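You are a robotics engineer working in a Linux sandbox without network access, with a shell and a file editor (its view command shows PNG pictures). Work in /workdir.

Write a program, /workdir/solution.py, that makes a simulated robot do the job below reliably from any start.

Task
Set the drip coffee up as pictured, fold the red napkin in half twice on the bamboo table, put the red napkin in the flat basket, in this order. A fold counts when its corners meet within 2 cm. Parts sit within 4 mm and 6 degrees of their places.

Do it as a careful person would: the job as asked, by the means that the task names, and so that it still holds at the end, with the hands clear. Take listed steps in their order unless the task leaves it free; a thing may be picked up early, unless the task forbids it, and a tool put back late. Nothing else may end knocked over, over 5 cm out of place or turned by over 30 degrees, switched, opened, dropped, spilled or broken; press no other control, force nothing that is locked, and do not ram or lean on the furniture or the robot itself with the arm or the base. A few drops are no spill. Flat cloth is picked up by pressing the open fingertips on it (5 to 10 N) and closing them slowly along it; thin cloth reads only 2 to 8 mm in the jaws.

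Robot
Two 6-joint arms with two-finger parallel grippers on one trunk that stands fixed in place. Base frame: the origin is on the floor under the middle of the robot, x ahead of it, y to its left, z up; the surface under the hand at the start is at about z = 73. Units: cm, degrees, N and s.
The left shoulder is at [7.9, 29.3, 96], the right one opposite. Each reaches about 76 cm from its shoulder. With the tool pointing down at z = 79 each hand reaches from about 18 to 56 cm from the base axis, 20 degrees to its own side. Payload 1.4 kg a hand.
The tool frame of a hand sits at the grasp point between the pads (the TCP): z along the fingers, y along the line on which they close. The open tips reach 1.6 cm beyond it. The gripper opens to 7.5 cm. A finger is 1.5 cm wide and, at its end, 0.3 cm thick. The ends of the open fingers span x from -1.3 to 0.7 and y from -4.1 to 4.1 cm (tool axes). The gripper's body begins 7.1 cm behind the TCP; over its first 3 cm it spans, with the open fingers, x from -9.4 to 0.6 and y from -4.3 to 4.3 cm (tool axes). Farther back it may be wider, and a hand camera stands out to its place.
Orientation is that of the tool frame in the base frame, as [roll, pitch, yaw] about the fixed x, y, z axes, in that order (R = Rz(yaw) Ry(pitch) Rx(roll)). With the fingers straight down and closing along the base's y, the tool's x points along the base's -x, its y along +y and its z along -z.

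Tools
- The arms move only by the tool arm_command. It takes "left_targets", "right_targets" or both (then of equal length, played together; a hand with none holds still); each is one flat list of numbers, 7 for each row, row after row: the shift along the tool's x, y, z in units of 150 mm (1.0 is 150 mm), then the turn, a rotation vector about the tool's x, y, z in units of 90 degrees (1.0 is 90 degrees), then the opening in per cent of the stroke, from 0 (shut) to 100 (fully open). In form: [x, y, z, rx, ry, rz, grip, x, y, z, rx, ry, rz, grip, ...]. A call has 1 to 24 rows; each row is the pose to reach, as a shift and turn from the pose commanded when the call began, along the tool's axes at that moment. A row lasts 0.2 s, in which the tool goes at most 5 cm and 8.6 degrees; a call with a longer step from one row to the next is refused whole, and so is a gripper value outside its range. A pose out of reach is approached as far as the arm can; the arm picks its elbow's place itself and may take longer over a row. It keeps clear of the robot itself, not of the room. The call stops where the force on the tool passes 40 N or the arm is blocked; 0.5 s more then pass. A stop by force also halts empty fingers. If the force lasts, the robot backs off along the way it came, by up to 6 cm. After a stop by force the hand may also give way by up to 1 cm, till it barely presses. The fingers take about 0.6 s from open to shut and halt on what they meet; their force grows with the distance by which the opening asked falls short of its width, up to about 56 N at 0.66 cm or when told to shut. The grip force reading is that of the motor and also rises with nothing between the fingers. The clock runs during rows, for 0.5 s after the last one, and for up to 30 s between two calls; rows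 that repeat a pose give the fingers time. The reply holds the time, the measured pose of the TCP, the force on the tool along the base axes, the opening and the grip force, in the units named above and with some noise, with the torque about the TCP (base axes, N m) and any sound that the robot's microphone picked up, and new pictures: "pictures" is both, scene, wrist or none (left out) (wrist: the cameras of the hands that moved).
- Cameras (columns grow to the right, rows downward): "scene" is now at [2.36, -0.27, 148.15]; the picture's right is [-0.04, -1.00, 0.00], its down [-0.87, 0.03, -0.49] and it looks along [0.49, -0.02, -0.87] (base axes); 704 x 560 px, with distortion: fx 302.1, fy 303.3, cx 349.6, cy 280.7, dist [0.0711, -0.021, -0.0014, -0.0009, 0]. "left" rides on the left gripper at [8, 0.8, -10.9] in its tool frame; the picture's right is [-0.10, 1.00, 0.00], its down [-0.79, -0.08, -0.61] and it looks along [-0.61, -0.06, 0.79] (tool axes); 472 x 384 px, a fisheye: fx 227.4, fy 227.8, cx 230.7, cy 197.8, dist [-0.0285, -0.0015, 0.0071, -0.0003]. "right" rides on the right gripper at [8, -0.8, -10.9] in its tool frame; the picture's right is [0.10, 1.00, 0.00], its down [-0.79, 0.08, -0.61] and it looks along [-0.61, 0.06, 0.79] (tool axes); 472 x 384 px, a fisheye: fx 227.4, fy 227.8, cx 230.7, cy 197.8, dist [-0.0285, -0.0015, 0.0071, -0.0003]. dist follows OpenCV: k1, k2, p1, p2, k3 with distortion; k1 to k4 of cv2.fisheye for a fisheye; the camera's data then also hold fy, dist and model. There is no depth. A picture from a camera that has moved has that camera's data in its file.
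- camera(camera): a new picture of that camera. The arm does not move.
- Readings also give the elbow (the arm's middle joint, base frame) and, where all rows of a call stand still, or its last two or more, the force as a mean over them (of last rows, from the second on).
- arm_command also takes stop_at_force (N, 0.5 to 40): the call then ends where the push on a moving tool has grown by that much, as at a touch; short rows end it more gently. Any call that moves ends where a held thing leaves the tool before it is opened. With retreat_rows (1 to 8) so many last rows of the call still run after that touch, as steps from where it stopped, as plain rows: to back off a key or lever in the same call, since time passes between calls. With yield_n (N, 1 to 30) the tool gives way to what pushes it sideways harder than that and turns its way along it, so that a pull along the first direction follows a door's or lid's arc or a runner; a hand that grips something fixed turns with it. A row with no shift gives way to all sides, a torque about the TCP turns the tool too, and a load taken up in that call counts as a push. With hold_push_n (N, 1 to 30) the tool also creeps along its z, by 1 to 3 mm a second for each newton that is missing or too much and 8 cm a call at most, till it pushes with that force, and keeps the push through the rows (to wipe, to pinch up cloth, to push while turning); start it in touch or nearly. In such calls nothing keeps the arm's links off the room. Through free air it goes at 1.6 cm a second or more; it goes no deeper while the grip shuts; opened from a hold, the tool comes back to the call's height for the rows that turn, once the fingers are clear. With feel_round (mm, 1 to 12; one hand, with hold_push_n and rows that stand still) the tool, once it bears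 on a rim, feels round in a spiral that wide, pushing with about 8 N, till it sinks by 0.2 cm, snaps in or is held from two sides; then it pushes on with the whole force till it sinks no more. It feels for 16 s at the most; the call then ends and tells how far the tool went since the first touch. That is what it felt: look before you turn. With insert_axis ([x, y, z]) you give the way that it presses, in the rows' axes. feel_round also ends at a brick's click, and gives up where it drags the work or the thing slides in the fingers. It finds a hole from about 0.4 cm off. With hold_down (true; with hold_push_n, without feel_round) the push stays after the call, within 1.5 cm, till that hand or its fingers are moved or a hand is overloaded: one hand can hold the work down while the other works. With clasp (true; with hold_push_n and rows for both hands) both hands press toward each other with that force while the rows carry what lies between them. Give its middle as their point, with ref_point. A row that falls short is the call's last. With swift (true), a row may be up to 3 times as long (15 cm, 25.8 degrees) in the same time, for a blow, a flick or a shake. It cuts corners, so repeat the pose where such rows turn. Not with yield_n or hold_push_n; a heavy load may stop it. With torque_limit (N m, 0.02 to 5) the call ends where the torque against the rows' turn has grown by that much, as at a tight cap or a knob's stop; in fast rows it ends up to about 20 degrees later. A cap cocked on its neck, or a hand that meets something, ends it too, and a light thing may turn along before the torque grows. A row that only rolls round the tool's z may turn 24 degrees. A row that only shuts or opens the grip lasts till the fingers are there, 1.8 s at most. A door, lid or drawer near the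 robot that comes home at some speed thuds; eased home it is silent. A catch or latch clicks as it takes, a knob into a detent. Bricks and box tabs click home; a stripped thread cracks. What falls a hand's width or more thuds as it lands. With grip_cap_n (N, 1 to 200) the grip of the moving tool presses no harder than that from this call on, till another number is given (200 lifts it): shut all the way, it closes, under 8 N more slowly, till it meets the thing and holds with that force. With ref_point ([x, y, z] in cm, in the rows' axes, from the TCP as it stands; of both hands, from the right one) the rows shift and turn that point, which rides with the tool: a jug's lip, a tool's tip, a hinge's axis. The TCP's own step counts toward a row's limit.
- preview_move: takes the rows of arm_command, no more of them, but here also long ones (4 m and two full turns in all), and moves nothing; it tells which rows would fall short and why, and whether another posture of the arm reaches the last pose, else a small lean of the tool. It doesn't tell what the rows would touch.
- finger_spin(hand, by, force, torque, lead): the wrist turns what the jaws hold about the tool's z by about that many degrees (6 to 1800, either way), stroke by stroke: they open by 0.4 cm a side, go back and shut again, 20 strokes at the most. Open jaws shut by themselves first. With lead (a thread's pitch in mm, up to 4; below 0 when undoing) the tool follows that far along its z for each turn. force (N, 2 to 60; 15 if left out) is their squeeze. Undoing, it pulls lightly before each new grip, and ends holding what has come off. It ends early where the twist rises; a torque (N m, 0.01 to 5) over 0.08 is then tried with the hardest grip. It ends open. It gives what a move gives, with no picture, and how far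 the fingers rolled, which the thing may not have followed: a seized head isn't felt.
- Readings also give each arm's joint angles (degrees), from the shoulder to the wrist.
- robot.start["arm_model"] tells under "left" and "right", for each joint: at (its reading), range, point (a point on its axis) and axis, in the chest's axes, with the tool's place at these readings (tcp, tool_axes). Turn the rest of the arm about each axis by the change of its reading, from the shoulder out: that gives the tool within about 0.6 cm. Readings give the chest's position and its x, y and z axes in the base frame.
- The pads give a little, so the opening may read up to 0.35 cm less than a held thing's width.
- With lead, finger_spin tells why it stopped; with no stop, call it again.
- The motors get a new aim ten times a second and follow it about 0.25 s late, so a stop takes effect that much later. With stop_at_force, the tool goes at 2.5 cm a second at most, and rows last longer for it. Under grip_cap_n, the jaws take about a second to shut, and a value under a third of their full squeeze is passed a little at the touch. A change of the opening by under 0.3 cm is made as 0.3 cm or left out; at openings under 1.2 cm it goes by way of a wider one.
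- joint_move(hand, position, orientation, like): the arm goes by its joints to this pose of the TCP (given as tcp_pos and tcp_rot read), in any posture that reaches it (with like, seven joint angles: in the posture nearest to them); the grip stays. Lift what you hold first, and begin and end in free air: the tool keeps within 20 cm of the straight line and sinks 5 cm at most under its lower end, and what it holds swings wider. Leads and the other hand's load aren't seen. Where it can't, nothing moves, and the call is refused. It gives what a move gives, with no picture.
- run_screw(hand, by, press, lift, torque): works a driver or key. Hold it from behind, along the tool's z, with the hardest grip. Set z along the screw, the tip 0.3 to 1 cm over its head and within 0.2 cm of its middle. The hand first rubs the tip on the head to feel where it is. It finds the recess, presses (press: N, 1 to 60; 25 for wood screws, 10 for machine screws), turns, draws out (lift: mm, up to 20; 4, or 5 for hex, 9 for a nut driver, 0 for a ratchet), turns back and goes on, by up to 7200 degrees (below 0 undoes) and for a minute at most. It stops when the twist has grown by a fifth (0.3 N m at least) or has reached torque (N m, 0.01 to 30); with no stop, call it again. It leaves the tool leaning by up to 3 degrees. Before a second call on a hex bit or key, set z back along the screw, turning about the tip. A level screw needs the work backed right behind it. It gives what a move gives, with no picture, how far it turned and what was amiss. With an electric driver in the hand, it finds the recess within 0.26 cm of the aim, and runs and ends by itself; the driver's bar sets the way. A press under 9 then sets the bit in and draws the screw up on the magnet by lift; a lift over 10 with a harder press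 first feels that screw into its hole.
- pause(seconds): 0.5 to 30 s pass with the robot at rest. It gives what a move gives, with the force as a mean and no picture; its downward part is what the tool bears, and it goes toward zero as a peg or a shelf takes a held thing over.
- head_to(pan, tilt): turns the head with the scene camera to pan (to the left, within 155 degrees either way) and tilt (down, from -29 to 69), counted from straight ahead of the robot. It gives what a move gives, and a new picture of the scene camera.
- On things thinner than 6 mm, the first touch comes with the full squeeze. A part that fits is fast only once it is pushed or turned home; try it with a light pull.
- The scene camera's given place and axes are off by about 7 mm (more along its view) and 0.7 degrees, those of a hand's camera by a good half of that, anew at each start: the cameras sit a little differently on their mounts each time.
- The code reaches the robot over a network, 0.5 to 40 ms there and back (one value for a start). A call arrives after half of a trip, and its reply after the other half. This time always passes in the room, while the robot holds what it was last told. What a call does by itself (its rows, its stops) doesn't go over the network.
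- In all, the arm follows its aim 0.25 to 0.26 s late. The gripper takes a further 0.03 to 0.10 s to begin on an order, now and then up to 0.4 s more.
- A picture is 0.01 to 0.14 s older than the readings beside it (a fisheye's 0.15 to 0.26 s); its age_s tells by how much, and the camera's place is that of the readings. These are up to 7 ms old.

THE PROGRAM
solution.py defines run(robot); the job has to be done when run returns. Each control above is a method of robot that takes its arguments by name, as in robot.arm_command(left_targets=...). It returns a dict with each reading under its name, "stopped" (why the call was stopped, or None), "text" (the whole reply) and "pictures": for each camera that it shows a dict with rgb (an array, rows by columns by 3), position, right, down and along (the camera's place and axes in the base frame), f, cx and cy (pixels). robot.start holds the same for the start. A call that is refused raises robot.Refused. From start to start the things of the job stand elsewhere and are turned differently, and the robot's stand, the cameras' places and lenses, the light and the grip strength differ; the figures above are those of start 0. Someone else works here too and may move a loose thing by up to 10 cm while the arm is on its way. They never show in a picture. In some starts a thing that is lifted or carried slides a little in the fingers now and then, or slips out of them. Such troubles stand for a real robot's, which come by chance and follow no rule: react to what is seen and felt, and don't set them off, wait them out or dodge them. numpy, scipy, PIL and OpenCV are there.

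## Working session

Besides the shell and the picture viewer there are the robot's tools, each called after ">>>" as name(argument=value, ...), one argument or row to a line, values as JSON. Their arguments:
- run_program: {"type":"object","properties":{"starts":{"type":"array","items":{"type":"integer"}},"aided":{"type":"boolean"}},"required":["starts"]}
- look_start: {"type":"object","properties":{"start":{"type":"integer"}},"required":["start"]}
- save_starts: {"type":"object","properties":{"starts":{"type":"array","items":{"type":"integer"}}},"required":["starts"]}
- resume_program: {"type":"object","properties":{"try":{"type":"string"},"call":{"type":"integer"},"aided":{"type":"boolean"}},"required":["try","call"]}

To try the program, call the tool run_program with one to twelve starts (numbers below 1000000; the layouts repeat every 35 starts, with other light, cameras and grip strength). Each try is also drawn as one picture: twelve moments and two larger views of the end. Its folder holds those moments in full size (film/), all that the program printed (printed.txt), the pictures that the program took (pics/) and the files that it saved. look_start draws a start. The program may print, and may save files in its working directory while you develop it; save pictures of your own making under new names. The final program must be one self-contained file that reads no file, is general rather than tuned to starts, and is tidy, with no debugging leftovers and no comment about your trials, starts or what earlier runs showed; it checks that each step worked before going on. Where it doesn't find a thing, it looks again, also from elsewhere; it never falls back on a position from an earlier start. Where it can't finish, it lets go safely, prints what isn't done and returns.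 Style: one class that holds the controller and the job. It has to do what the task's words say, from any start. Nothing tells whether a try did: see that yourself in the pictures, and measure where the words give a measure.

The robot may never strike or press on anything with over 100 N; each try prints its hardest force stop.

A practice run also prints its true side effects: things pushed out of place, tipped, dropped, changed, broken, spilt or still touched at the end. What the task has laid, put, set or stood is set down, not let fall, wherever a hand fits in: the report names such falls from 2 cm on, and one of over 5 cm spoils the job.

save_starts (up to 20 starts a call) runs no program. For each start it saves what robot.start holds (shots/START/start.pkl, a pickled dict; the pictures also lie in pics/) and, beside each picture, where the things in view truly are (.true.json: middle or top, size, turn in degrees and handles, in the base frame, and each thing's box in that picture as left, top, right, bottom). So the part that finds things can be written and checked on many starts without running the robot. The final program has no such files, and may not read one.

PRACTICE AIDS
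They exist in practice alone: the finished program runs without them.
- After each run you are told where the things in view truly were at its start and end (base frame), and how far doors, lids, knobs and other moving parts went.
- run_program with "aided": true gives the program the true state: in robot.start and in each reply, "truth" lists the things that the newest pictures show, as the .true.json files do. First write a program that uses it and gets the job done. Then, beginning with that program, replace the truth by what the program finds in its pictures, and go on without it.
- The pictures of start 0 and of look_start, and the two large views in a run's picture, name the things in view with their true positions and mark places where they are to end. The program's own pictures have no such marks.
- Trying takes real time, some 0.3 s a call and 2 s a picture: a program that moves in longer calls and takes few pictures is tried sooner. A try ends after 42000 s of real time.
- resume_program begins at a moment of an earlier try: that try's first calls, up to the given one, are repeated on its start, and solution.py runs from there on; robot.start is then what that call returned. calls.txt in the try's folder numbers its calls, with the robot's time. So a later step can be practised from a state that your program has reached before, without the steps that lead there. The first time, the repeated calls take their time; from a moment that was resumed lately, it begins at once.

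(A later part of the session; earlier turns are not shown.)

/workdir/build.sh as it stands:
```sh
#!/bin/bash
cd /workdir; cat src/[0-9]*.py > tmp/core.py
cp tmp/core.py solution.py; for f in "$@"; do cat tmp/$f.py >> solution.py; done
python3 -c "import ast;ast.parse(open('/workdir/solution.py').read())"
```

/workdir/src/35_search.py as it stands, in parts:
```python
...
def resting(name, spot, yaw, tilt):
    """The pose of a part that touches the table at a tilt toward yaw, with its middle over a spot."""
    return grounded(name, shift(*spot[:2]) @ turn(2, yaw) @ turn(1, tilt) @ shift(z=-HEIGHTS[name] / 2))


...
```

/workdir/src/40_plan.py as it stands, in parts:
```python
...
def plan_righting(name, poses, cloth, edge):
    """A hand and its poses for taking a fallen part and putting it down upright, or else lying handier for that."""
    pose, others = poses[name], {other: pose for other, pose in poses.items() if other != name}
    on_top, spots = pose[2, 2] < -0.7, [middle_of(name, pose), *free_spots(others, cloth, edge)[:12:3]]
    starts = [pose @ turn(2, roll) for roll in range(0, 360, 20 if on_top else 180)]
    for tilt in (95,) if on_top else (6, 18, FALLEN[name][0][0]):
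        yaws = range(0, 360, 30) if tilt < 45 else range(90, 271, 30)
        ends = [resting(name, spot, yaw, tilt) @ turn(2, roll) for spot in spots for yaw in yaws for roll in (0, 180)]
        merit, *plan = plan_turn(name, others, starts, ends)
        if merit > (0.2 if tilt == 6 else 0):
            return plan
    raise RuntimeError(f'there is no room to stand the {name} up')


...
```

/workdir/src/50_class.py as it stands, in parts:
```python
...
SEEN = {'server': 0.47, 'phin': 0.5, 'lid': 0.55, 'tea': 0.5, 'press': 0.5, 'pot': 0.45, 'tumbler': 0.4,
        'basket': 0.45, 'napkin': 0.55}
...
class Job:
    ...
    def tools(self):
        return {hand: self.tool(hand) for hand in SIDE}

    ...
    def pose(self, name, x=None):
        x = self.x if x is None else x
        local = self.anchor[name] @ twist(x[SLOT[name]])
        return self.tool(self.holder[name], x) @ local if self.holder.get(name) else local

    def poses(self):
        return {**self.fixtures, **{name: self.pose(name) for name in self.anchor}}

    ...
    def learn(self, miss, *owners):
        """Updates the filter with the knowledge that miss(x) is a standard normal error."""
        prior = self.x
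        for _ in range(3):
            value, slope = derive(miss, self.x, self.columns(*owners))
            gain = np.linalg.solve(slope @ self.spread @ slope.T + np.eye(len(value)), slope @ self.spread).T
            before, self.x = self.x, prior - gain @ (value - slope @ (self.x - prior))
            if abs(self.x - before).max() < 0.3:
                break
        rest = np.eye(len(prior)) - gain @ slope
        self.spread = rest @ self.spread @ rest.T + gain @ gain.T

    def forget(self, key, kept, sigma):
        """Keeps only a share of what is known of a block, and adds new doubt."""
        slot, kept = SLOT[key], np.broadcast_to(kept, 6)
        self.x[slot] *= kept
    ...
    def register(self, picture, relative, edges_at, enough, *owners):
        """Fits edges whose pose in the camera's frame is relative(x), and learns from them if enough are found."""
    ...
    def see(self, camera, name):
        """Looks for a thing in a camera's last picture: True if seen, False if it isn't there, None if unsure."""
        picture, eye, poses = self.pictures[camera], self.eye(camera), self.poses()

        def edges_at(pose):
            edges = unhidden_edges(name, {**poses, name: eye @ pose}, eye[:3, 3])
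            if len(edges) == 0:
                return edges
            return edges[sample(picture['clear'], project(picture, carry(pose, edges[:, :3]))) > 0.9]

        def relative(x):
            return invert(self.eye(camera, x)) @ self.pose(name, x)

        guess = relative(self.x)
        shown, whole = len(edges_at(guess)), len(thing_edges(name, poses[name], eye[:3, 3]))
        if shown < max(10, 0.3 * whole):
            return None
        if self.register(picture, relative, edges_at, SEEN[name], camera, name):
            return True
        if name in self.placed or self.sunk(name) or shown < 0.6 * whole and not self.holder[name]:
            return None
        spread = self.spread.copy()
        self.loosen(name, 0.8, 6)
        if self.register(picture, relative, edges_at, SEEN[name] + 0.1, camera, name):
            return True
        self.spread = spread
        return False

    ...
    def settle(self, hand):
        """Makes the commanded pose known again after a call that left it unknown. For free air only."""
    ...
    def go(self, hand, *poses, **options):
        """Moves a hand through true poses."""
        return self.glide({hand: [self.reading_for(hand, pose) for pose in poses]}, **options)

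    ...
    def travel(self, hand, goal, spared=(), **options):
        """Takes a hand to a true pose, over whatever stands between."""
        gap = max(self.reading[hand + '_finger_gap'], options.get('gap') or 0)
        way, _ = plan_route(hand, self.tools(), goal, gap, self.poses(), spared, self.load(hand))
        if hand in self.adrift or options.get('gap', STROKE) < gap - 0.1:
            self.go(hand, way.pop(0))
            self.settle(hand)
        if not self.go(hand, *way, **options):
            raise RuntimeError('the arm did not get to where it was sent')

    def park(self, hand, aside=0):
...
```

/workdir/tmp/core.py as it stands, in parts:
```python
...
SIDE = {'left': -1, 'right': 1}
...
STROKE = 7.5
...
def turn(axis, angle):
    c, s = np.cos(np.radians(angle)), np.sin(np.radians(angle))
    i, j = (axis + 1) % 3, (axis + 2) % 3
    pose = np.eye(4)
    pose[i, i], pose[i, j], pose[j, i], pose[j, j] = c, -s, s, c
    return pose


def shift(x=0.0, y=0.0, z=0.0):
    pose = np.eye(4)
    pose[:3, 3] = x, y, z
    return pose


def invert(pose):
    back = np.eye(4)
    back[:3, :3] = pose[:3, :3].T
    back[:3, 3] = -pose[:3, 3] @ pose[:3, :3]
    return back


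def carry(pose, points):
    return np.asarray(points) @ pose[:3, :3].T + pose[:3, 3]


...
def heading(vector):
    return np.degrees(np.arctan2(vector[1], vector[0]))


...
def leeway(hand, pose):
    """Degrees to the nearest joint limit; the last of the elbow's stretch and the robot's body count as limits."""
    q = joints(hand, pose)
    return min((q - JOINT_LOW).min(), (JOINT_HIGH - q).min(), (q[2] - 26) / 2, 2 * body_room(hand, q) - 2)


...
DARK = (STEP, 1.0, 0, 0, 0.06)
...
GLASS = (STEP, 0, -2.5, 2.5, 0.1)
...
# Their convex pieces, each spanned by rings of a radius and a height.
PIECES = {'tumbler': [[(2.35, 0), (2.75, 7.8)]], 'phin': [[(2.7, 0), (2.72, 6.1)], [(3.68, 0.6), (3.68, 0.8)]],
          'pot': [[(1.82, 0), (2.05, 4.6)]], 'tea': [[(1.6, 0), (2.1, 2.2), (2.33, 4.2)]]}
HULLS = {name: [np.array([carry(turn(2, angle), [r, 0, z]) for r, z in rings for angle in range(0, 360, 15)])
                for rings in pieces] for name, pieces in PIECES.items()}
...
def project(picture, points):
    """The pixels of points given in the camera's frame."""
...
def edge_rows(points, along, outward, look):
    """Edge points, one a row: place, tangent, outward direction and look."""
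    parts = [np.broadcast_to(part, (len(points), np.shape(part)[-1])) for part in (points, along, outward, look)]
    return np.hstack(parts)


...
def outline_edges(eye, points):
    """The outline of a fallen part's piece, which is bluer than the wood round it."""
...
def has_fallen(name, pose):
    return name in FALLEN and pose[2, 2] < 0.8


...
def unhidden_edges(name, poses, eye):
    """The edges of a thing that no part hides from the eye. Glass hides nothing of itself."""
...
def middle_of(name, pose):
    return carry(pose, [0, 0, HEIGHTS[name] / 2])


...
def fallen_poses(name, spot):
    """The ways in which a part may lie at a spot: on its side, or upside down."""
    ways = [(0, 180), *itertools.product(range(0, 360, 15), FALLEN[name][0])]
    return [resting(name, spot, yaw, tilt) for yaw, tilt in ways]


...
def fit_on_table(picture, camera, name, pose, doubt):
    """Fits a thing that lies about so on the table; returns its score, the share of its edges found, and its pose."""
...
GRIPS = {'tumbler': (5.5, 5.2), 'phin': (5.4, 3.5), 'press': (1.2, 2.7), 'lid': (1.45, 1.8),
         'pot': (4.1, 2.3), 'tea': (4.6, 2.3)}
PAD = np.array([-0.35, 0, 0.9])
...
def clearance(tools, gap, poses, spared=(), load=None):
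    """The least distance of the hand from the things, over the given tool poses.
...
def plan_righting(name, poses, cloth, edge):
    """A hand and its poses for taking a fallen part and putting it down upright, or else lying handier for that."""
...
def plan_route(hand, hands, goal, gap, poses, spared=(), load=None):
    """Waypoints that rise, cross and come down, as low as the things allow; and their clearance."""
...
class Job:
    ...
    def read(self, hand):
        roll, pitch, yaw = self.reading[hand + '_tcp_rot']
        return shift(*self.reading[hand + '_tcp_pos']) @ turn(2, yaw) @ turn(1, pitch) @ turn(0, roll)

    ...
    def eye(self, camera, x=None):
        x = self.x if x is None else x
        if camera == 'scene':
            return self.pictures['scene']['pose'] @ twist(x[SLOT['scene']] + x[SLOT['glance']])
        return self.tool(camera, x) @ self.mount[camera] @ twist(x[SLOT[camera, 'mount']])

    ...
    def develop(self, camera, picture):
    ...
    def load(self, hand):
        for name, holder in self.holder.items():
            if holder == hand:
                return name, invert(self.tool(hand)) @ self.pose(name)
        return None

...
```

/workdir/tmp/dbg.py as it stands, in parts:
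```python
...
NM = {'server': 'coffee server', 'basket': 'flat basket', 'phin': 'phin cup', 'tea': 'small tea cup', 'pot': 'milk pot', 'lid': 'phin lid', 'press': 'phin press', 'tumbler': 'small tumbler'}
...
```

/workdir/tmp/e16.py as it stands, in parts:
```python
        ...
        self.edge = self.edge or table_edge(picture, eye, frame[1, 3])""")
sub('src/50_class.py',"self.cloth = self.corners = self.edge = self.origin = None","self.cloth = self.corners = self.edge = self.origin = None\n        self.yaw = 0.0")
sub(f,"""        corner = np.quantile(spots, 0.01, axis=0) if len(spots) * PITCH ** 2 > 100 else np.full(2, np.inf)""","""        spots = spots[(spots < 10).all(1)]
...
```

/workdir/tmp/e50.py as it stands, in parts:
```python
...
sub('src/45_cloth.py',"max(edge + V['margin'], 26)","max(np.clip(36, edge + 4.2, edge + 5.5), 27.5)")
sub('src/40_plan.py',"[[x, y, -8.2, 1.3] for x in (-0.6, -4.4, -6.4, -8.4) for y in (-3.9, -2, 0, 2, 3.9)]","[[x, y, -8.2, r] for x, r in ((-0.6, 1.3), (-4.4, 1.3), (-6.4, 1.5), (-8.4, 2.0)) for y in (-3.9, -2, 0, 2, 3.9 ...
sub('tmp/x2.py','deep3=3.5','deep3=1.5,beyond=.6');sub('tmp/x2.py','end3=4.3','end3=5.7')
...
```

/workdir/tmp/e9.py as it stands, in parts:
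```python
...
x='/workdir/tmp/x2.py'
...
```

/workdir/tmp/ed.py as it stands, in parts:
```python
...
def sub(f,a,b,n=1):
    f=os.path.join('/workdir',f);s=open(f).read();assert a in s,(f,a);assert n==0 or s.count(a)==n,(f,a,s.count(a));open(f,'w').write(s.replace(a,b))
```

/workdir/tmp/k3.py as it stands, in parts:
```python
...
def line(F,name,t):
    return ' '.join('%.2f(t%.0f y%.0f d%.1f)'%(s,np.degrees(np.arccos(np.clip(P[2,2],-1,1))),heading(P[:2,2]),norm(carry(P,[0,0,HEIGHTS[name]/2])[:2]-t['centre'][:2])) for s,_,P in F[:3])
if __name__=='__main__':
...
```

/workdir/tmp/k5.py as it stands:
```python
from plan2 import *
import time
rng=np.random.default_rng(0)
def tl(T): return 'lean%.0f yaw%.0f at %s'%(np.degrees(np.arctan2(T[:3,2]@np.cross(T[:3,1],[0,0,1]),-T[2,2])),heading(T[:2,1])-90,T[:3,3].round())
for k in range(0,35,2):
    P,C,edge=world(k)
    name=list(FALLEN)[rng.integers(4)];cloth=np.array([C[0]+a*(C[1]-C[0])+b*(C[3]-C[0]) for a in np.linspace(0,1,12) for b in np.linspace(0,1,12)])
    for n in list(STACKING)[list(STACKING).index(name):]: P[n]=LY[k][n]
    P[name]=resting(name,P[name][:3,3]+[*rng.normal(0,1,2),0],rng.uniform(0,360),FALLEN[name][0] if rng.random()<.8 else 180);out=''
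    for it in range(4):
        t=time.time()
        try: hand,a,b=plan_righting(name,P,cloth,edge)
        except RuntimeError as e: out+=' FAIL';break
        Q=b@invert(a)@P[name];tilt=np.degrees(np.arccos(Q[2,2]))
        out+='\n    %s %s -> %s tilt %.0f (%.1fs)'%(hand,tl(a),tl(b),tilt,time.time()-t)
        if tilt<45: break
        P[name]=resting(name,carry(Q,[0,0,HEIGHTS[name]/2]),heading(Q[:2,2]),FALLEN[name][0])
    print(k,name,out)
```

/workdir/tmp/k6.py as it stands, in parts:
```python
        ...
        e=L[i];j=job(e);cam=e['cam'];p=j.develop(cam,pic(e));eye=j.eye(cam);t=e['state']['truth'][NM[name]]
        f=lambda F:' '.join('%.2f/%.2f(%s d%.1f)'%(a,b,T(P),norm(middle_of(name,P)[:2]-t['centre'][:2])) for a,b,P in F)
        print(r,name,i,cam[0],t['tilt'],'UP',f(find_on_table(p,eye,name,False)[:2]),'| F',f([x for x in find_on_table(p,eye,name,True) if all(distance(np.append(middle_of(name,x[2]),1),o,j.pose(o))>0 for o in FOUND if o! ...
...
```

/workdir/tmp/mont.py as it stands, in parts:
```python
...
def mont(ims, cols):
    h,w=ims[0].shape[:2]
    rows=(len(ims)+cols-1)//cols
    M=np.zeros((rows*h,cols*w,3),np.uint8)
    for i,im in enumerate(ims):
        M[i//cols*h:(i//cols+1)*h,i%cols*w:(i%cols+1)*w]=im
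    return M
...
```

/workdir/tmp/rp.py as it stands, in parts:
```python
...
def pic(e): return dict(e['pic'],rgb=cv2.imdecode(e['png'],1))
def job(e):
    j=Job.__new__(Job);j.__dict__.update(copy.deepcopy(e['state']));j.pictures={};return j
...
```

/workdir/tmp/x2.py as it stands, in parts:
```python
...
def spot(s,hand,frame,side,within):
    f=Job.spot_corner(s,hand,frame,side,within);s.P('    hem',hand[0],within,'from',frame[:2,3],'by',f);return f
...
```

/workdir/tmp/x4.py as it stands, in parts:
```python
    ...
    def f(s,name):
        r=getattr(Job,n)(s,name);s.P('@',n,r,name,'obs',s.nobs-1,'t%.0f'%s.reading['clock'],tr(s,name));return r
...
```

```bash
cd /workdir && cp -r src tmp/src_v28 && ./build.sh && cd tmp && cat rp.py | head -40; cat > k7.py <<'E'
from rp import *
import core
def T(P): return 't%.0f y%.0f'%(np.degrees(np.arccos(np.clip(P[2,2],-1,1))),heading(P[:2,2]))
ims=[]
for r,ii in (('1330',(5,6,8,9)),('1349',(25,26,27,28)),('1345',(35,36,37,38)),('1341',(5,6,7,8))):
    L={e['i']:e for e in load('055_start'+r)}
    for i in ii:
        e=L[i];j=job(e);cam=e['cam'];p=j.develop(cam,pic(e));eye=j.eye(cam);t=e['state']['truth'][NM['phin']]
        F=sorted([fit_on_table(p,eye,'phin',w,1) for w in fallen_poses('phin',t['centre'])],key=lambda x:-x[0]-x[1])[:3]
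        print(r,i,cam[0],t['tilt'],t['yaw']+90,' '.join('%.2f/%.2f(%s d%.1f)'%(a,b,T(P),norm(middle_of('phin',P)[:2]-t['centre'][:2])) for a,b,P in F))
        c=project(p,carry(invert(eye),t['centre']));sc=150/(7*p['f']/norm(eye[:3,3]-t['centre']))
        M=np.array([[sc,0,150-sc*c[0]],[0,sc,150-sc*c[1]]])
        im=cv2.warpAffine(p['rgb'][...,::-1],M,(300,300),flags=cv2.INTER_CUBIC)
        P=F[0][2];E=unhidden_edges('phin',{'phin':P},eye[:3,3]);u=project(p,carry(invert(eye)@P,E[:,:3]))
        for q in u@M[:,:2].T+M[:,2]: cv2.circle(im,tuple(int(v) for v in q),1,(0,0,255),-1)
        cv2.putText(im,'%s %d'%(r,i),(5,20),0,.6,(0,255,255),2);ims.append(im)
cv2.imwrite('a.png',mont(ims,4))
E
timeout 300 python3 k7.py; grep -n "def outline_edges" -A42 ../src/30_vision.py
```

```text
import pickle,cv2,numpy as np,sys,glob,copy
sys.path.insert(0,'/workdir/tmp')
import core as c
from core import *
from mont import mont
from shapefit import drawfit,NM
np.set_printoptions(precision=2,suppress=True,linewidth=170)
def load(run):
    L=[]
    for n in sorted(glob.glob('/workdir/runs/'+run+'/log*.pkl')):
        f=open(n,'rb')
        while True:
            try: L.append(pickle.load(f))
            except Exception: break
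    return L
def pic(e): return dict(e['pic'],rgb=cv2.imdecode(e['png'],1))
def job(e):
    j=Job.__new__(Job);j.__dict__.update(copy.deepcopy(e['state']));j.pictures={};return j
def show(j,cam,sc=2,names=None):
    p=j.pictures[cam];P={n:j.pose(n) for n in j.anchor}
    return drawfit(p,p['rgb'],j.eye(cam),P,sc,names)
def crop(j,cam,name,im,sc,half=110,z=3):
    u=project(j.pictures[cam],carry(invert(j.eye(cam))@j.pose(name),[0,0,z]))
    x,y=int(u[0]*sc),int(u[1]*sc);h=int(half*sc)
    im=cv2.copyMakeBorder(im,h,h,h,h,0);return im[max(y,0):max(y,0)+2*h,max(x,0):max(x,0)+2*h]
if __name__=='__main__':
    L=load(sys.argv[1]);name=sys.argv[2];ims=[];sc=float(sys.argv[3]);half=int(sys.argv[4])
    for a in sys.argv[5:]:
        raw=a.endswith('r');e=L[int(a.rstrip('r'))];j=job(e);j.observe(e['cam'],pic(e))
        im=show(j,e['cam'],sc,['basket'] if raw else None)
        if raw: im=cv2.resize(pic(e)['rgb'][...,::-1],None,fx=sc,fy=sc,interpolation=cv2.INTER_CUBIC)
        if name!='all': im=crop(j,e['cam'],name,im,sc,half)
        im=np.ascontiguousarray(im);cv2.putText(im,a,(5,20),0,.7,(0,255,255),2);ims.append(im)
    cv2.imwrite('/workdir/tmp/a.png',mont(ims,max(1,min(len(ims),1400//ims[0].shape[1]))))
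1330 5 r 100 241.0 0.53/0.52(t99 y-101 d1.9) 0.52/0.35(t99 y-93 d1.9) 0.44/0.33(t44 y-166 d1.3)
1330 6 r 100 241.0 0.52/0.45(t99 y-105 d0.4) 0.51/0.39(t44 y77 d0.1) 0.43/0.38(t44 y91 d0.2)
1330 8 r 100 241.0 0.51/0.41(t99 y-102 d0.8) 0.39/0.40(t44 y-149 d0.7) 0.40/0.27(t44 y-164 d0.8)
1330 9 r 100 241.0 0.53/0.43(t44 y75 d0.4) 0.51/0.33(t99 y-107 d0.3) 0.43/0.33(t99 y-90 d0.5)
1349 25 r 100 111.0 0.48/0.56(t99 y129 d1.3) 0.41/0.36(t99 y123 d1.6) 0.33/0.29(t99 y-48 d1.3)
1349 26 r 100 111.0 0.40/0.50(t99 y131 d1.6) 0.41/0.29(t99 y123 d1.6) 0.30/0.32(t44 y-130 d1.6)
1349 27 r 100 111.0 0.16/0.41(t99 y132 d1.4) 0.18/0.37(t99 y123 d1.3) 0.17/0.35(t44 y136 d1.5)
1349 28 r 100 111.0 0.41/0.37(t99 y136 d1.1) 0.35/0.40(t180 y-21 d1.3) 0.39/0.33(t44 y-46 d1.3)
1345 35 r 100 261.0 0.39/0.39(t44 y-175 d0.4) 0.46/0.26(t99 y-89 d1.1) 0.37/0.30(t44 y151 d0.9)
1345 36 r 100 261.0 0.48/0.42(t99 y-91 d0.9) 0.42/0.36(t99 y-100 d1.0) 0.38/0.38(t44 y-93 d0.9)
1345 37 r 100 261.0 0.27/0.46(t99 y-90 d0.8) 0.21/0.39(t44 y-74 d0.7) 0.20/0.36(t99 y-104 d0.9)
1345 38 r 100 261.0 0.39/0.43(t99 y-90 d0.8) 0.34/0.41(t99 y-77 d0.5) 0.39/0.29(t99 y-15 d3.4)
1341 5 r 100 193.0 0.58/0.71(t99 y-150 d0.4) 0.36/0.38(t44 y-154 d0.3) 0.40/0.33(t99 y-140 d0.8)
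1341 6 r 100 193.0 0.61/0.58(t99 y-149 d0.3) 0.37/0.30(t99 y-137 d0.3) 0.34/0.31(t44 y-65 d0.9)
1341 7 l 100 193.0 0.31/0.53(t99 y-150 d0.8) 0.27/0.37(t99 y12 d1.1) 0.17/0.41(t44 y-94 d0.4)
1341 8 l 100 193.0 0.16/0.49(t99 y-150 d0.4) 0.10/0.34(t99 y-137 d0.2) 0.11/0.32(t44 y-117 d1.4)
96:def outline_edges(eye, points):
97-    """The outline of a fallen part's piece, which is bluer than the wood round it."""
98-    rays = (points - eye) / norm(points - eye, axis=1)[:, None]
99-    flat = rays @ np.linalg.svd(rays - rays.mean(0))[2][:2].T
100-    hull = cv2.convexHull(flat.astype(np.float32), returnPoints=False)[:, 0]
101-    loop = points[np.append(hull, hull[0])]
102-    run = np.append(0, np.cumsum(norm(np.diff(loop, axis=0), axis=1)))
103-    line = np.column_stack([np.interp(np.linspace(0, run[-1], 41), run, column) for column in loop.T])
104-    return edge_rows((line[:-1] + line[1:]) / 2, np.diff(line, axis=0), line[1:] - points.mean(0), GLASS)
105-
106-
107-def has_fallen(name, pose):
108-    return name in FALLEN and pose[2, 2] < 0.8
109-
110-
111-def thing_edges(name, pose, eye):
112-    """The edges of a thing that face an eye, in the thing's frame."""
113-    eye = carry(invert(pose), eye)
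114-    if name == 'napkin':
115-        return hem_edges()
116-    if has_fallen(name, pose):
117-        return np.vstack([outline_edges(eye, hull) for hull in HULLS[name]])
118-    return np.vstack([ring_edges(eye, *ring) for ring in RINGS[name]]
119-                     + [wall_edges(eye, *wall) for wall in WALLS.get(name, [])])
120-
121-
122-def finger_edges(gap):
123-    rows = []
124-    for side, (line, outward) in itertools.product((1, -1), ((FINGER_BACK, 1), (FINGER_FACE, -1))):
125-        line = (line + [0, gap / 2, 0]) * [1, side, 1]
126-        steps = np.diff(line, axis=0)
127-        for share in (0.25, 0.75):
128-            rows.append(edge_rows(line[:-1] + share * steps, steps, [0, side * outward, 0], DARK))
129-    return np.vstack(rows)
130-
131-
132-def behind(points, eye, radius, bottom, top):
133-    """Whether an upright cylinder at the origin hides the points from the eye."""
134-    ray = eye - points
135-    rise = np.where(abs(ray[:, 2]) < 1e-6, 1e-6, ray[:, 2])
136-    first, last = np.sort([(bottom - points[:, 2]) / rise, (top - points[:, 2]) / rise], axis=0)
137-    first, last = np.maximum(first, 0), np.minimum(last, 1)
138-    nearest = np.clip(-(points[:, :2] * ray[:, :2]).sum(1) / ((ray[:, :2] ** 2).sum(1) + 1e-9), first, last)
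```

View /workdir/tmp/a.png

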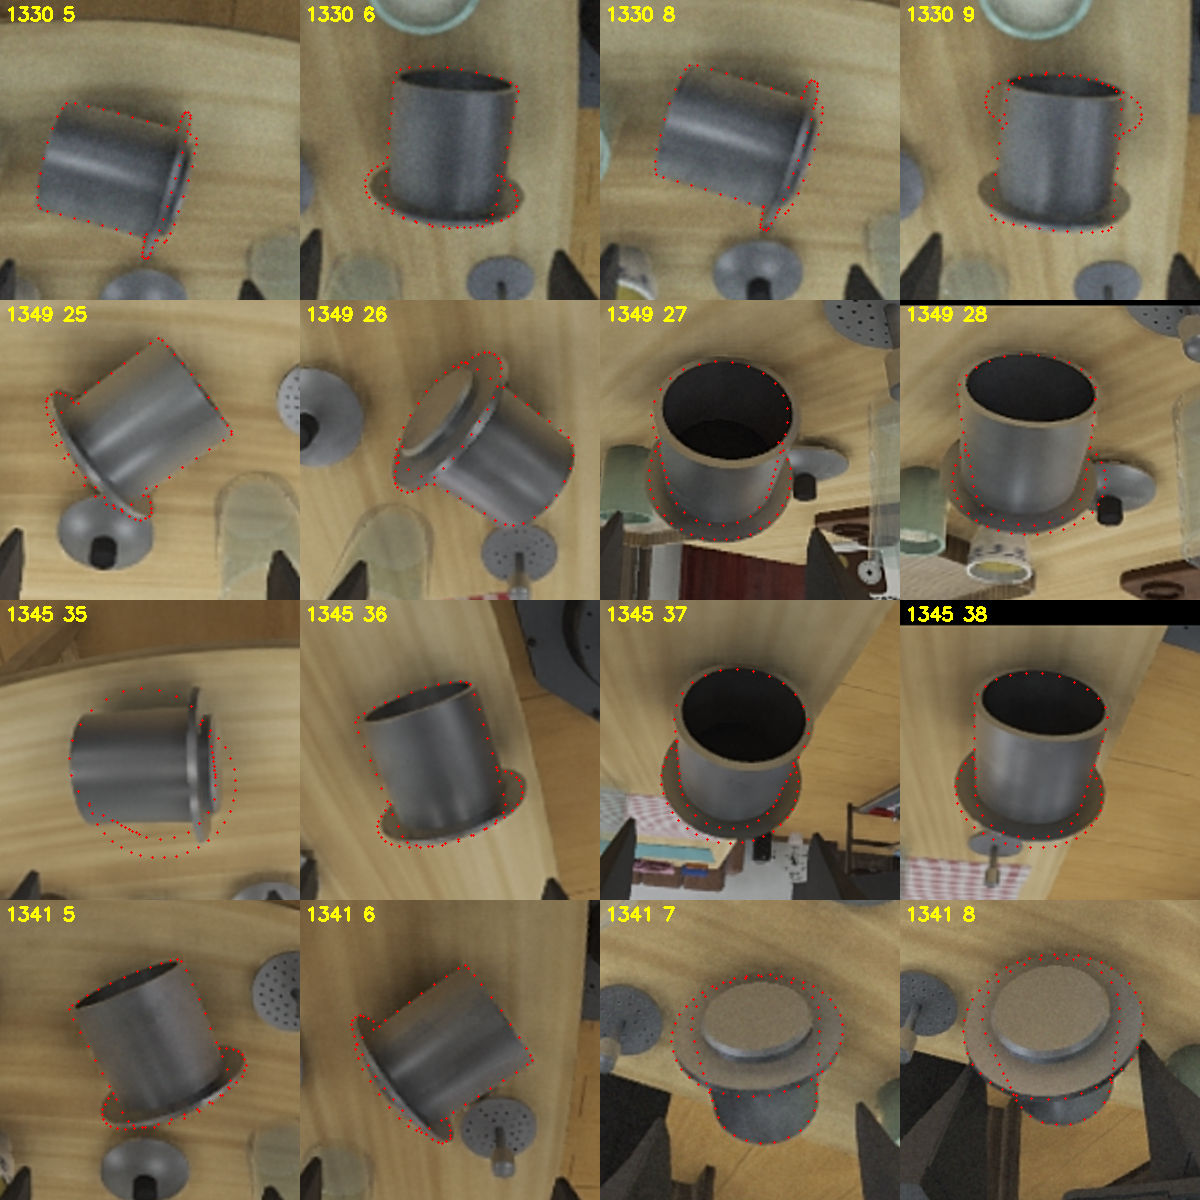

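```bash
cd /workdir/tmp && python3 - <<'E'
from ed import sub
s=open('/workdir/src/30_vision.py').read()
a=s.index('def outline_edges');b=s.index('def has_fallen')
s=s[:a]+'''def outline_edges(eye, pieces, look):
    """The outline of a fallen part, from the corners of its convex pieces."""
    def flat(points):
        rays = (points - eye) / norm(points - eye, axis=1)[:, None]
        return (100 * rays @ across).astype(np.float32)

    across, rows = np.linalg.svd([eye - pieces[0].mean(0)])[2][1:].T, []
    loops = [points[cv2.convexHull(flat(points), returnPoints=False)[:, 0]] for points in pieces]
    for loop in loops:
        closed = np.vstack([loop, loop[0]])
        run = np.append(0, np.cumsum(norm(np.diff(closed, axis=0), axis=1)))
        line = np.column_stack([np.interp(np.linspace(0, run[-1], 41), run, column) for column in closed.T])
        edges = edge_rows((line[:-1] + line[1:]) / 2, np.diff(line, axis=0), line[1:] - loop.mean(0), look)
        for other in (flat(other) for other in loops if other is not loop):
            edges = edges[[cv2.pointPolygonTest(other, spot.tolist(), False) < 0 for spot in flat(edges[:, :3])]]
        rows.append(edges)
    return np.vstack(rows)


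'''+s[b:]
s=s.replace("return np.vstack([outline_edges(eye, hull) for hull in HULLS[name]])","return outline_edges(eye, HULLS[name], DARK if name == 'phin' else GLASS)")
open('/workdir/src/30_vision.py','w').write(s)
sub('src/20_shapes.py',"""PIECES = {'tumbler': [[(2.35, 0), (2.75, 7.8)]], 'phin': [[(2.7, 0), (2.72, 6.1)], [(3.68, 0.6), (3.68, 0.8)]],
          'pot': [[(1.82, 0), (2.05, 4.6)]], 'tea': [[(1.6, 0), (2.1, 2.2), (2.33, 4.2)]]}""",
"""PIECES = {'tumbler': [[(2.35, 0), (2.75, 7.8)]], 'pot': [[(1.82, 0), (2.05, 4.6)]],
          'phin': [[(2.2, 0), (2.72, 0.8), (2.72, 6.1)], [(3.68, 0.6), (3.68, 0.8)]],
          'tea': [[(1.6, 0), (2.1, 2.2), (2.33, 4.2)]]}""")
E
cd .. && ./build.sh && cd tmp && time timeout 300 python3 k7.py; sed -i "s/DARK if name == 'phin'/STEEL if name == 'phin'/" core.py;  timeout 300 python3 k7.py
```

```text
1330 5 r 100 241.0 0.18/0.35(t99 y-105 d2.2) 0.16/0.23(t99 y-4 d1.2) 0.11/0.26(t99 y59 d1.3)
1330 6 r 100 241.0 0.44/0.53(t99 y-102 d0.5) 0.26/0.32(t44 y88 d0.6) 0.26/0.30(t44 y-47 d0.7)
1330 8 r 100 241.0 0.16/0.35(t99 y-105 d0.8) 0.18/0.32(t44 y172 d1.5) 0.11/0.25(t44 y-31 d0.9)
1330 9 r 100 241.0 0.41/0.43(t99 y-102 d0.4) 0.28/0.32(t44 y90 d0.0) 0.26/0.27(t44 y-46 d0.5)
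1349 25 r 100 111.0 0.16/0.27(t99 y-14 d3.0) 0.12/0.28(t44 y2 d0.9) 0.13/0.26(t44 y138 d1.4)
1349 26 r 100 111.0 0.17/0.41(t99 y127 d1.6) 0.18/0.25(t99 y88 d3.6) 0.16/0.26(t44 y-63 d1.5)
1349 27 r 100 111.0 0.21/0.56(t44 y134 d1.5) 0.16/0.59(t99 y131 d1.3) 0.17/0.58(t99 y125 d1.3)
1349 28 r 100 111.0 0.33/0.56(t99 y125 d1.3) 0.30/0.51(t99 y132 d1.4) 0.24/0.33(t99 y148 d1.5)
1345 35 r 100 261.0 0.29/0.56(t99 y-90 d0.8) 0.20/0.29(t44 y91 d0.9) 0.21/0.26(t44 y166 d0.7)
1345 36 r 100 261.0 0.42/0.45(t99 y-90 d0.7) 0.27/0.35(t44 y-149 d0.4) 0.28/0.29(t180 y142 d0.8)
1345 37 r 100 261.0 0.32/0.60(t44 y-85 d0.7) 0.25/0.59(t44 y-79 d0.6) 0.22/0.61(t99 y-91 d0.6)
1345 38 r 100 261.0 0.37/0.61(t99 y-90 d0.7) 0.22/0.25(t180 y122 d0.6) 0.19/0.27(t44 y-106 d1.2)
1341 5 r 100 193.0 0.25/0.40(t99 y-150 d0.7) 0.16/0.27(t44 y44 d1.5) 0.19/0.25(t44 y151 d0.8)
1341 6 r 100 193.0 0.14/0.31(t99 y-122 d2.1) 0.15/0.27(t99 y-150 d0.2) 0.15/0.25(t44 y147 d0.7)
1341 7 l 100 193.0 0.23/0.45(t99 y-150 d0.8) 0.10/0.24(t99 y42 d1.0) 0.13/0.20(t99 y-164 d1.3)
1341 8 l 100 193.0 0.05/0.33(t99 y-149 d0.4) 0.05/0.23(t99 y-137 d0.4) 0.05/0.23(t99 y-177 d1.2)
1330 5 r 100 241.0 0.61/0.62(t99 y-101 d1.9) 0.35/0.29(t99 y13 d3.4) 0.38/0.24(t99 y-89 d2.0)
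1330 6 r 100 241.0 0.49/0.58(t99 y-102 d0.4) 0.43/0.42(t44 y77 d0.1) 0.37/0.36(t44 y86 d0.5)
1330 8 r 100 241.0 0.60/0.53(t99 y-102 d0.8) 0.40/0.32(t44 y-180 d1.1) 0.30/0.35(t99 y79 d1.0)
1330 9 r 100 241.0 0.47/0.40(t99 y-105 d0.5) 0.39/0.39(t44 y-106 d0.5) 0.37/0.38(t44 y90 d0.2)
1349 25 r 100 111.0 0.49/0.69(t99 y128 d1.3) 0.26/0.31(t99 y180 d1.9) 0.26/0.28(t99 y148 d1.1)
1349 26 r 100 111.0 0.48/0.58(t99 y129 d1.5) 0.49/0.57(t99 y127 d1.6) 0.29/0.31(t44 y168 d1.8)
1349 27 r 100 111.0 0.27/0.57(t44 y133 d1.4) 0.19/0.60(t99 y133 d1.3) 0.21/0.57(t99 y124 d1.3)
1349 28 r 100 111.0 0.46/0.46(t99 y123 d1.3) 0.36/0.41(t99 y150 d1.4) 0.41/0.35(t99 y136 d1.2)
1345 35 r 100 261.0 0.58/0.44(t99 y-91 d0.8) 0.32/0.29(t44 y167 d0.4) 0.36/0.24(t99 y88 d1.0)
1345 36 r 100 261.0 0.51/0.64(t99 y-90 d0.8) 0.32/0.37(t44 y-146 d0.4) 0.32/0.36(t44 y-139 d0.3)
1345 37 r 100 261.0 0.29/0.54(t44 y-77 d0.5) 0.30/0.50(t99 y-90 d0.8) 0.22/0.43(t44 y-100 d0.3)
1345 38 r 100 261.0 0.40/0.40(t99 y-91 d0.8) 0.29/0.43(t44 y-73 d1.2) 0.25/0.44(t44 y-86 d1.0)
1341 5 r 100 193.0 0.50/0.74(t99 y-149 d0.4) 0.27/0.37(t99 y30 d0.2) 0.26/0.33(t44 y-151 d1.0)
1341 6 r 100 193.0 0.54/0.67(t99 y-149 d0.2) 0.30/0.33(t99 y14 d1.8) 0.28/0.32(t99 y-106 d1.4)
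1341 7 l 100 193.0 0.41/0.90(t99 y-150 d0.8) 0.25/0.43(t99 y-165 d1.2) 0.21/0.37(t99 y-137 d0.7)
1341 8 l 100 193.0 0.20/0.63(t99 y-148 d0.4) 0.12/0.40(t99 y-134 d0.4) 0.09/0.38(t99 y-125 d0.6)
real	0m22.095s
user	0m22.925s
sys	0m0.913s
```

```bash
cd /workdir/tmp && sed -i "s/DARK if name == 'phin'/STEEL if name == 'phin'/" ../src/30_vision.py && cd .. && ./build.sh && cd tmp && cat > k8.py <<'E'
from rp import *
import time
def T(P): return 't%.0f y%.0f'%(np.degrees(np.arccos(np.clip(P[2,2],-1,1))),heading(P[:2,2]))
for r,i in (('1341',7),('1345',24),('1345',37),('1349',27),('1330',14)):
    L={e['i']:e for e in load('055_start'+r)}
    e=L.get(i) or L[max(L)];j=job(e);poses=j.poses();name='phin';pose=poses[name]
    others={o:p for o,p in poses.items() if o!=name}
    print(r,i,middle_of(name,pose),T(pose))
    gap=7.5
    for hand in SIDE:
        out=[]
        for angle in range(0,360,8):
            grip = shift(z=GRIPS[name][1] + 0.5) @ turn(1, angle) @ shift(*-PAD)
            for roll in(0,180):
                tool=pose@turn(2,roll)@grip
                if tool[2,2]<-.55:
                    sl=min(leeway(hand,tool),leeway(hand,shift(z=6)@tool))
                    a=np.degrees(np.arccos(-tool[:3,2]@pose[:3,2]))
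                    if a<70 and sl>2: out.append('%d/%d a%.0f s%.0f c%.1f'%(angle,roll,a,sl,clearance([tool,shift(z=4)@tool],gap,others,['table'])))
        print('  ',hand,out)
    t=time.time()
    try:
        hand,a,b=plan_righting(name,poses,j.cloth,j.edge);E=b@invert(a)@pose;print('  plan',hand,middle_of(name,E),T(E),'%.1fs'%(time.time()-t))
    except RuntimeError as x: print(x)
E
timeout 300 python3 k8.py
```

```text
1341 7 [32.82 -7.78 76.1 ] t99 y-149
   left []
   right []
  plan left [32.82 -7.78 76.28] t99 y-150 0.9s
1345 24 [ 40.42 -13.71  76.22] t99 y-49
   left []
   right ['112/0 a68 s17 c-0.7', '120/0 a60 s9 c-1.3']
  plan left [ 35.2  -16.    76.28] t99 y-90 1.2s
1345 37 [ 35.42 -15.46  75.91] t99 y-91
   left []
   right ['112/0 a68 s21 c3.2', '120/0 a60 s21 c2.4', '128/0 a52 s21 c1.1', '136/0 a44 s21 c-0.6', '224/180 a44 s21 c0.5', '232/180 a52 s21 c2.8', '240/180 a60 s21 c4.7', '248/180 a68 s22 c5.2']
  plan right [ 35.2  -20.    76.26] t6 y-90 0.5s
1349 27 [ 31.43 -11.47  76.24] t99 y128
   left ['232/180 a52 s4 c1.4', '240/180 a60 s5 c1.3', '248/180 a68 s5 c1.2']
   right ['232/180 a52 s4 c1.4', '240/180 a60 s5 c1.3', '248/180 a68 s5 c1.2']
  plan right [ 32.6  -12.    76.58] t18 y150 0.6s
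1330 14 [ 31.21 -10.48  76.05] t0 y0
   left ['168/0 a12 s4 c1.0', '176/0 a4 s8 c1.0', '184/0 a4 s7 c1.0']
   right ['168/0 a12 s4 c1.0', '176/0 a4 s8 c1.0', '184/0 a4 s12 c1.0', '192/0 a12 s16 c1.0', '200/0 a20 s19 c1.0', '208/0 a28 s10 c1.0']
  plan right [ 32.8  -10.    76.26] t6 y180 0.8s
```

```bash
cd /workdir/tmp && python3 - <<'E'
from ed import sub
sub('src/40_plan.py',"""        yaws = range(0, 360, 30) if tilt < 45 else range(90, 271, 30)
        ends = [resting(name, spot, yaw, tilt) @ turn(2, roll) for spot in spots for yaw in yaws for roll in (0, 180)]
""","""        places = itertools.product(*((spots, range(0, 360, 30)) if tilt < 45 else (spots[1:], (90, 110, 250, 270))))
        ends = [resting(name, spot, yaw, tilt) @ turn(2, roll) for spot, yaw in places for roll in (0, 180)]
""")
sub('src/50_class.py',"""        if self.register(picture, relative, edges_at, SEEN[name], camera, name):
            return True
""","""        enough = 0.38 if has_fallen(name, poses[name]) else SEEN[name]
        if self.register(picture, relative, edges_at, enough, camera, name):
            return True
""")
sub('src/50_class.py',"SEEN[name] + 0.1, camera","enough + 0.1, camera")
E
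cd .. && ./build.sh && cd tmp && timeout 300 python3 k8.py | grep -v "left \[\|right \["; timeout 300 python3 k5.py 2>&1 | tail -20; grep -n "arm did not" -B6 ../runs/055_start1339/out.txt | cut -c1-220 | tail -12;  grep -n "arm did not" -B6 ../runs/055_start1331/out.txt | cut -c1-220 | tail -12
```

```text
1341 7 [32.82 -7.78 76.1 ] t99 y-149
1345 24 [ 40.42 -13.71  76.22] t99 y-49
1345 37 [ 35.42 -15.46  75.91] t99 y-91
1349 27 [ 31.43 -11.47  76.24] t99 y128
1330 14 [ 31.21 -10.48  76.05] t0 y0
6 tea 
    right lean12 yaw-49 at [ 41. -33.  76.] -> lean12 yaw-90 at [ 30. -22.  76.] tilt 80 (0.4s)
    right lean36 yaw90 at [ 30. -24.  76.] -> lean-38 yaw90 at [ 30. -22.  77.] tilt 6 (0.8s)
8 tumbler 
    left lean-28 yaw45 at [40. -3. 77.] -> lean54 yaw0 at [38. -4. 79.] tilt 6 (0.3s)
TypeError: only length-1 arrays can be converted to Python scalars

The above exception was the direct cause of the following exception:

Traceback (most recent call last):
  File "/workdir/tmp/k5.py", line 17, in <module>
    P[name]=resting(name,carry(Q,[0,0,HEIGHTS[name]/2]),heading(Q[:2,2]),FALLEN[name][0])
            ~~~~~~~^^^^^^^^^^^^^^^^^^^^^^^^^^^^^^^^^^^^^^^^^^^^^^^^^^^^^^^^^^^^^^^^^^^^^^
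  File "/workdir/tmp/core.py", line 537, in resting
    return grounded(name, shift(*spot[:2]) @ turn(2, yaw) @ turn(1, tilt) @ shift(z=-HEIGHTS[name] / 2))
                                                            ~~~~^^^^^^^^^
  File "/workdir/tmp/core.py", line 29, in turn
    pose[i, i], pose[i, j], pose[j, i], pose[j, j] = c, -s, s, c
    ~~~~^^^^^^
ValueError: setting an array element with a sequence.
43-  obs15 r  ser:96 phi:89 lid:95 tea:78 pot:56/56 tum:72 bas:92  | tumbler off [-13.11   8.04  -1.18] tilt 0.6 ERR [-0.03  0.07 -0.04] ttilt 0
44-#29 t82 w331 recover>recover>turn_up>let_go>fingers r 4 [ 50.66 -12.85  80.33] lag [ 0.03  0.06 -0.02] F [-0.5, -1.7, -0.6] gap 6.81 0.1 
45-  obs16 r  ser:97 phi:87 lid:100 tea:80 pot!43/43/43/48 tum:64 bas:95  | tumbler off [-13.11   8.04  -1.19] tilt 0.6 ERR [-0.03  0.06 -0.05] ttilt 0
46-#30 t84 w341 recover>recover>turn_up>let_go>withdraw r 8 [ 49.29 -10.86  84.58] lag [-0.06 -0.17 -0.33] F [0.1, -0.2, -0.8] gap 6.81 0.1 
47-@ turn_up None tumbler obs 16 t84 true [51.4, -12.3, 76.9] tilt 0 top -13.0 | belief [ 50.37 -12.56  76.89] tilt 1 top 126
48-#31 t87 w350 recover>recover>inspect>travel r 29 [ 49.95 -11.75  85.64] lag [0. 0. 0.] F [-0.7, -1.4, -1.2] gap 7.49 0.1 row 5 (row 5: joint 4 at its end (1 is at the shoulder); short by 0.3 cm and 5.0 degrees)
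49:>> the arm did not get to where it was sent
5-#5 t17 w65 grasp>travel r 25 [45.68 -8.93 84.68] lag [-0.04  0.15  0.13] F [-0.4, 0.1, 0.6] gap 7.5 0.0 
6-  obs2 r  ser:99 phi:78 lid:100 tea:85 pre:90 pot:69 tum!1/11  | tumbler off [-16.57   6.44  -1.22] tilt 0.0 ERR [ 4.26  0.37 -0.07] ttilt 0
7-#6 t20 w76 grasp>sighted r 8 [47.06 -8.01 90.3 ] lag [ 0.13 -0.1   0.02] F [-1.2, -1.0, 0.4] gap 7.5 0.0 
8->> topple tumbler the tumbler has been moved
9-#7 t23 w85 grasp>travel r 1 [47.2  -7.92 90.17] lag [ 0.05  0.04 -0.12] F [3.6, 2.2, 0.1] gap 7.5 0.0 
10-#8 t24 w89 grasp>travel r 40 [45.96 -9.29 89.85] lag [0. 0. 0.] F [2.1, 0.1, 0.3] gap 6.31 0.0 row 3 (row 3: joint 4 at its end (1 is at the shoulder); short by 0.4 cm and 4.0 degrees)
11:>> topple pot the arm did not get to where it was sent
```

```bash
cd /workdir/tmp && python3 - <<'E'
from ed import sub
sub('src/50_class.py',"""        gap = max(self.reading[hand + '_finger_gap'], options.get('gap') or 0)
        way, _ = plan_route(hand, self.tools(), goal, gap, self.poses(), spared, self.load(hand))
        if hand in self.adrift or options.get('gap', STROKE) < gap - 0.1:
            self.go(hand, way.pop(0))
            self.settle(hand)
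        if not self.go(hand, *way, **options):
            raise RuntimeError('the arm did not get to where it was sent')
""","""        for _ in range(3):
            gap = max(self.reading[hand + '_finger_gap'], options.get('gap') or 0)
            way, _ = plan_route(hand, self.tools(), goal, gap, self.poses(), spared, self.load(hand))
            if hand in self.adrift or options.get('gap', STROKE) < gap - 0.1:
                self.go(hand, way.pop(0))
                self.settle(hand)
            if self.go(hand, *way, **options):
                return
            if self.reading['stopped']:
                break
        raise RuntimeError('the arm did not get to where it was sent')
""")
E
cd .. && ./build.sh && cd tmp && grep -n "stopped" dbg.py | cut -c1-250; grep -h "joint 4 at its end" ../runs/055_start1331/calls.txt | cut -c1-300; timeout 300 python3 k8.py | grep -v "  left \[\|  right \["; timeout 400 python3 mock.py 0 3 9 2>&1 | tail -8 | cut -c1-200
```

```text
28:            s.P('#%d t%.0f w%.0f' % (s.n, r['clock'], time.time() - s.t0), s.where(), h[0], len(rows[h]), s.tool(h)[:3, 3], 'lag', (s.read(h) - s.aim[h])[:3, 3], 'F', r[h + '_force'], 'gap', r[h + '_finger_gap'], r[h + '_finger_force'], (r['stoppe
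1341 7 [32.82 -7.78 76.1 ] t99 y-149
  plan left [ 34.4  -10.    76.28] t99 y-110 0.4s
1345 24 [ 40.42 -13.71  76.22] t99 y-49
  plan left [ 35.2  -16.    76.28] t99 y-90 0.6s
1345 37 [ 35.42 -15.46  75.91] t99 y-91
  plan right [ 35.2  -20.    76.26] t6 y-90 0.4s
1349 27 [ 31.43 -11.47  76.24] t99 y128
  plan right [ 32.6  -12.    76.58] t18 y150 0.5s
1330 14 [ 31.21 -10.48  76.05] t0 y0
  plan right [ 32.8  -10.    76.26] t6 y180 0.8s
0 t231 n109  | first  at [45. 24.] th10 | secon  | stow   p[[0,21,0],[0,21,0]] [[-8,30,0],[22,23,0]] t[[0,4,0]] p[[0,8,0]] [[0,8,0]] t[[0,4,0]] p[[0,8,0]] p[[-0,20,0]] a[[-1,6,0],[-1,48,4]] a[[-0,6,0]
3 t231 n111  | first  at [50. 15.] th10 | secon  | stow   p[[0,21,0],[0,21,0]] [[-12,32,0],[-1,28,0]] t[[0,4,0]] p[[0,8,0]] [[0,8,0]] t[[0,4,0]] p[[0,8,0]] p[[-0,20,0]] a[[1,7,0],[1,47,-1]] a[[1,7,0],
9 t245 n117  | first  at [54. 13.] th10 | secon  | stow rlee 1.8 draw_into_basket>rise  t[[-0,5,0],[-0,12,0]] p[[0,24,0],[0,24,0]] [[-22,41,0],[11,37,0]] t[[0,4,0]] p[[0,8,0]] [[0,8,0]] t[[0,4,0]] p[[
```

```bash
cd /workdir && sed -n 28p tmp/dbg.py | cut -c230-600; grep -rh "joint 4 at its end\|out of reach" runs/055_start1331/ --include=*.txt | cut -c1-400 | head -5; grep -h "short by" runs/05[0-3]_*/out.txt | sed 's/.*gap/gap/' | cut -c1-160 | head
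```

```text
orce'], (r['stopped'] or ''.join(str(v) for k, v in r.items() if 'out of reach' in k))[:90])
#8 t24 w89 grasp>travel r 40 [45.96 -9.29 89.85] lag [0. 0. 0.] F [2.1, 0.1, 0.3] gap 6.31 0.0 row 3 (row 3: joint 4 at its end (1 is at the shoulder); short by 0.4 cm and 4.0 degrees)
gap 1.33 0.1 row 2 (row 2: joint 4 at its end (1 is at the shoulder); short by 0.3 cm and 0.0 degrees)
gap 1.33 0.0 row 1 (row 1: joint 4 at its end (1 is at the shoulder); short by 0.5 cm and 1.0 degrees)
```

```bash
cd /workdir && cp -r src tmp/src_v29 && ./build.sh dbg vars x2
```

```text
(no output)
```

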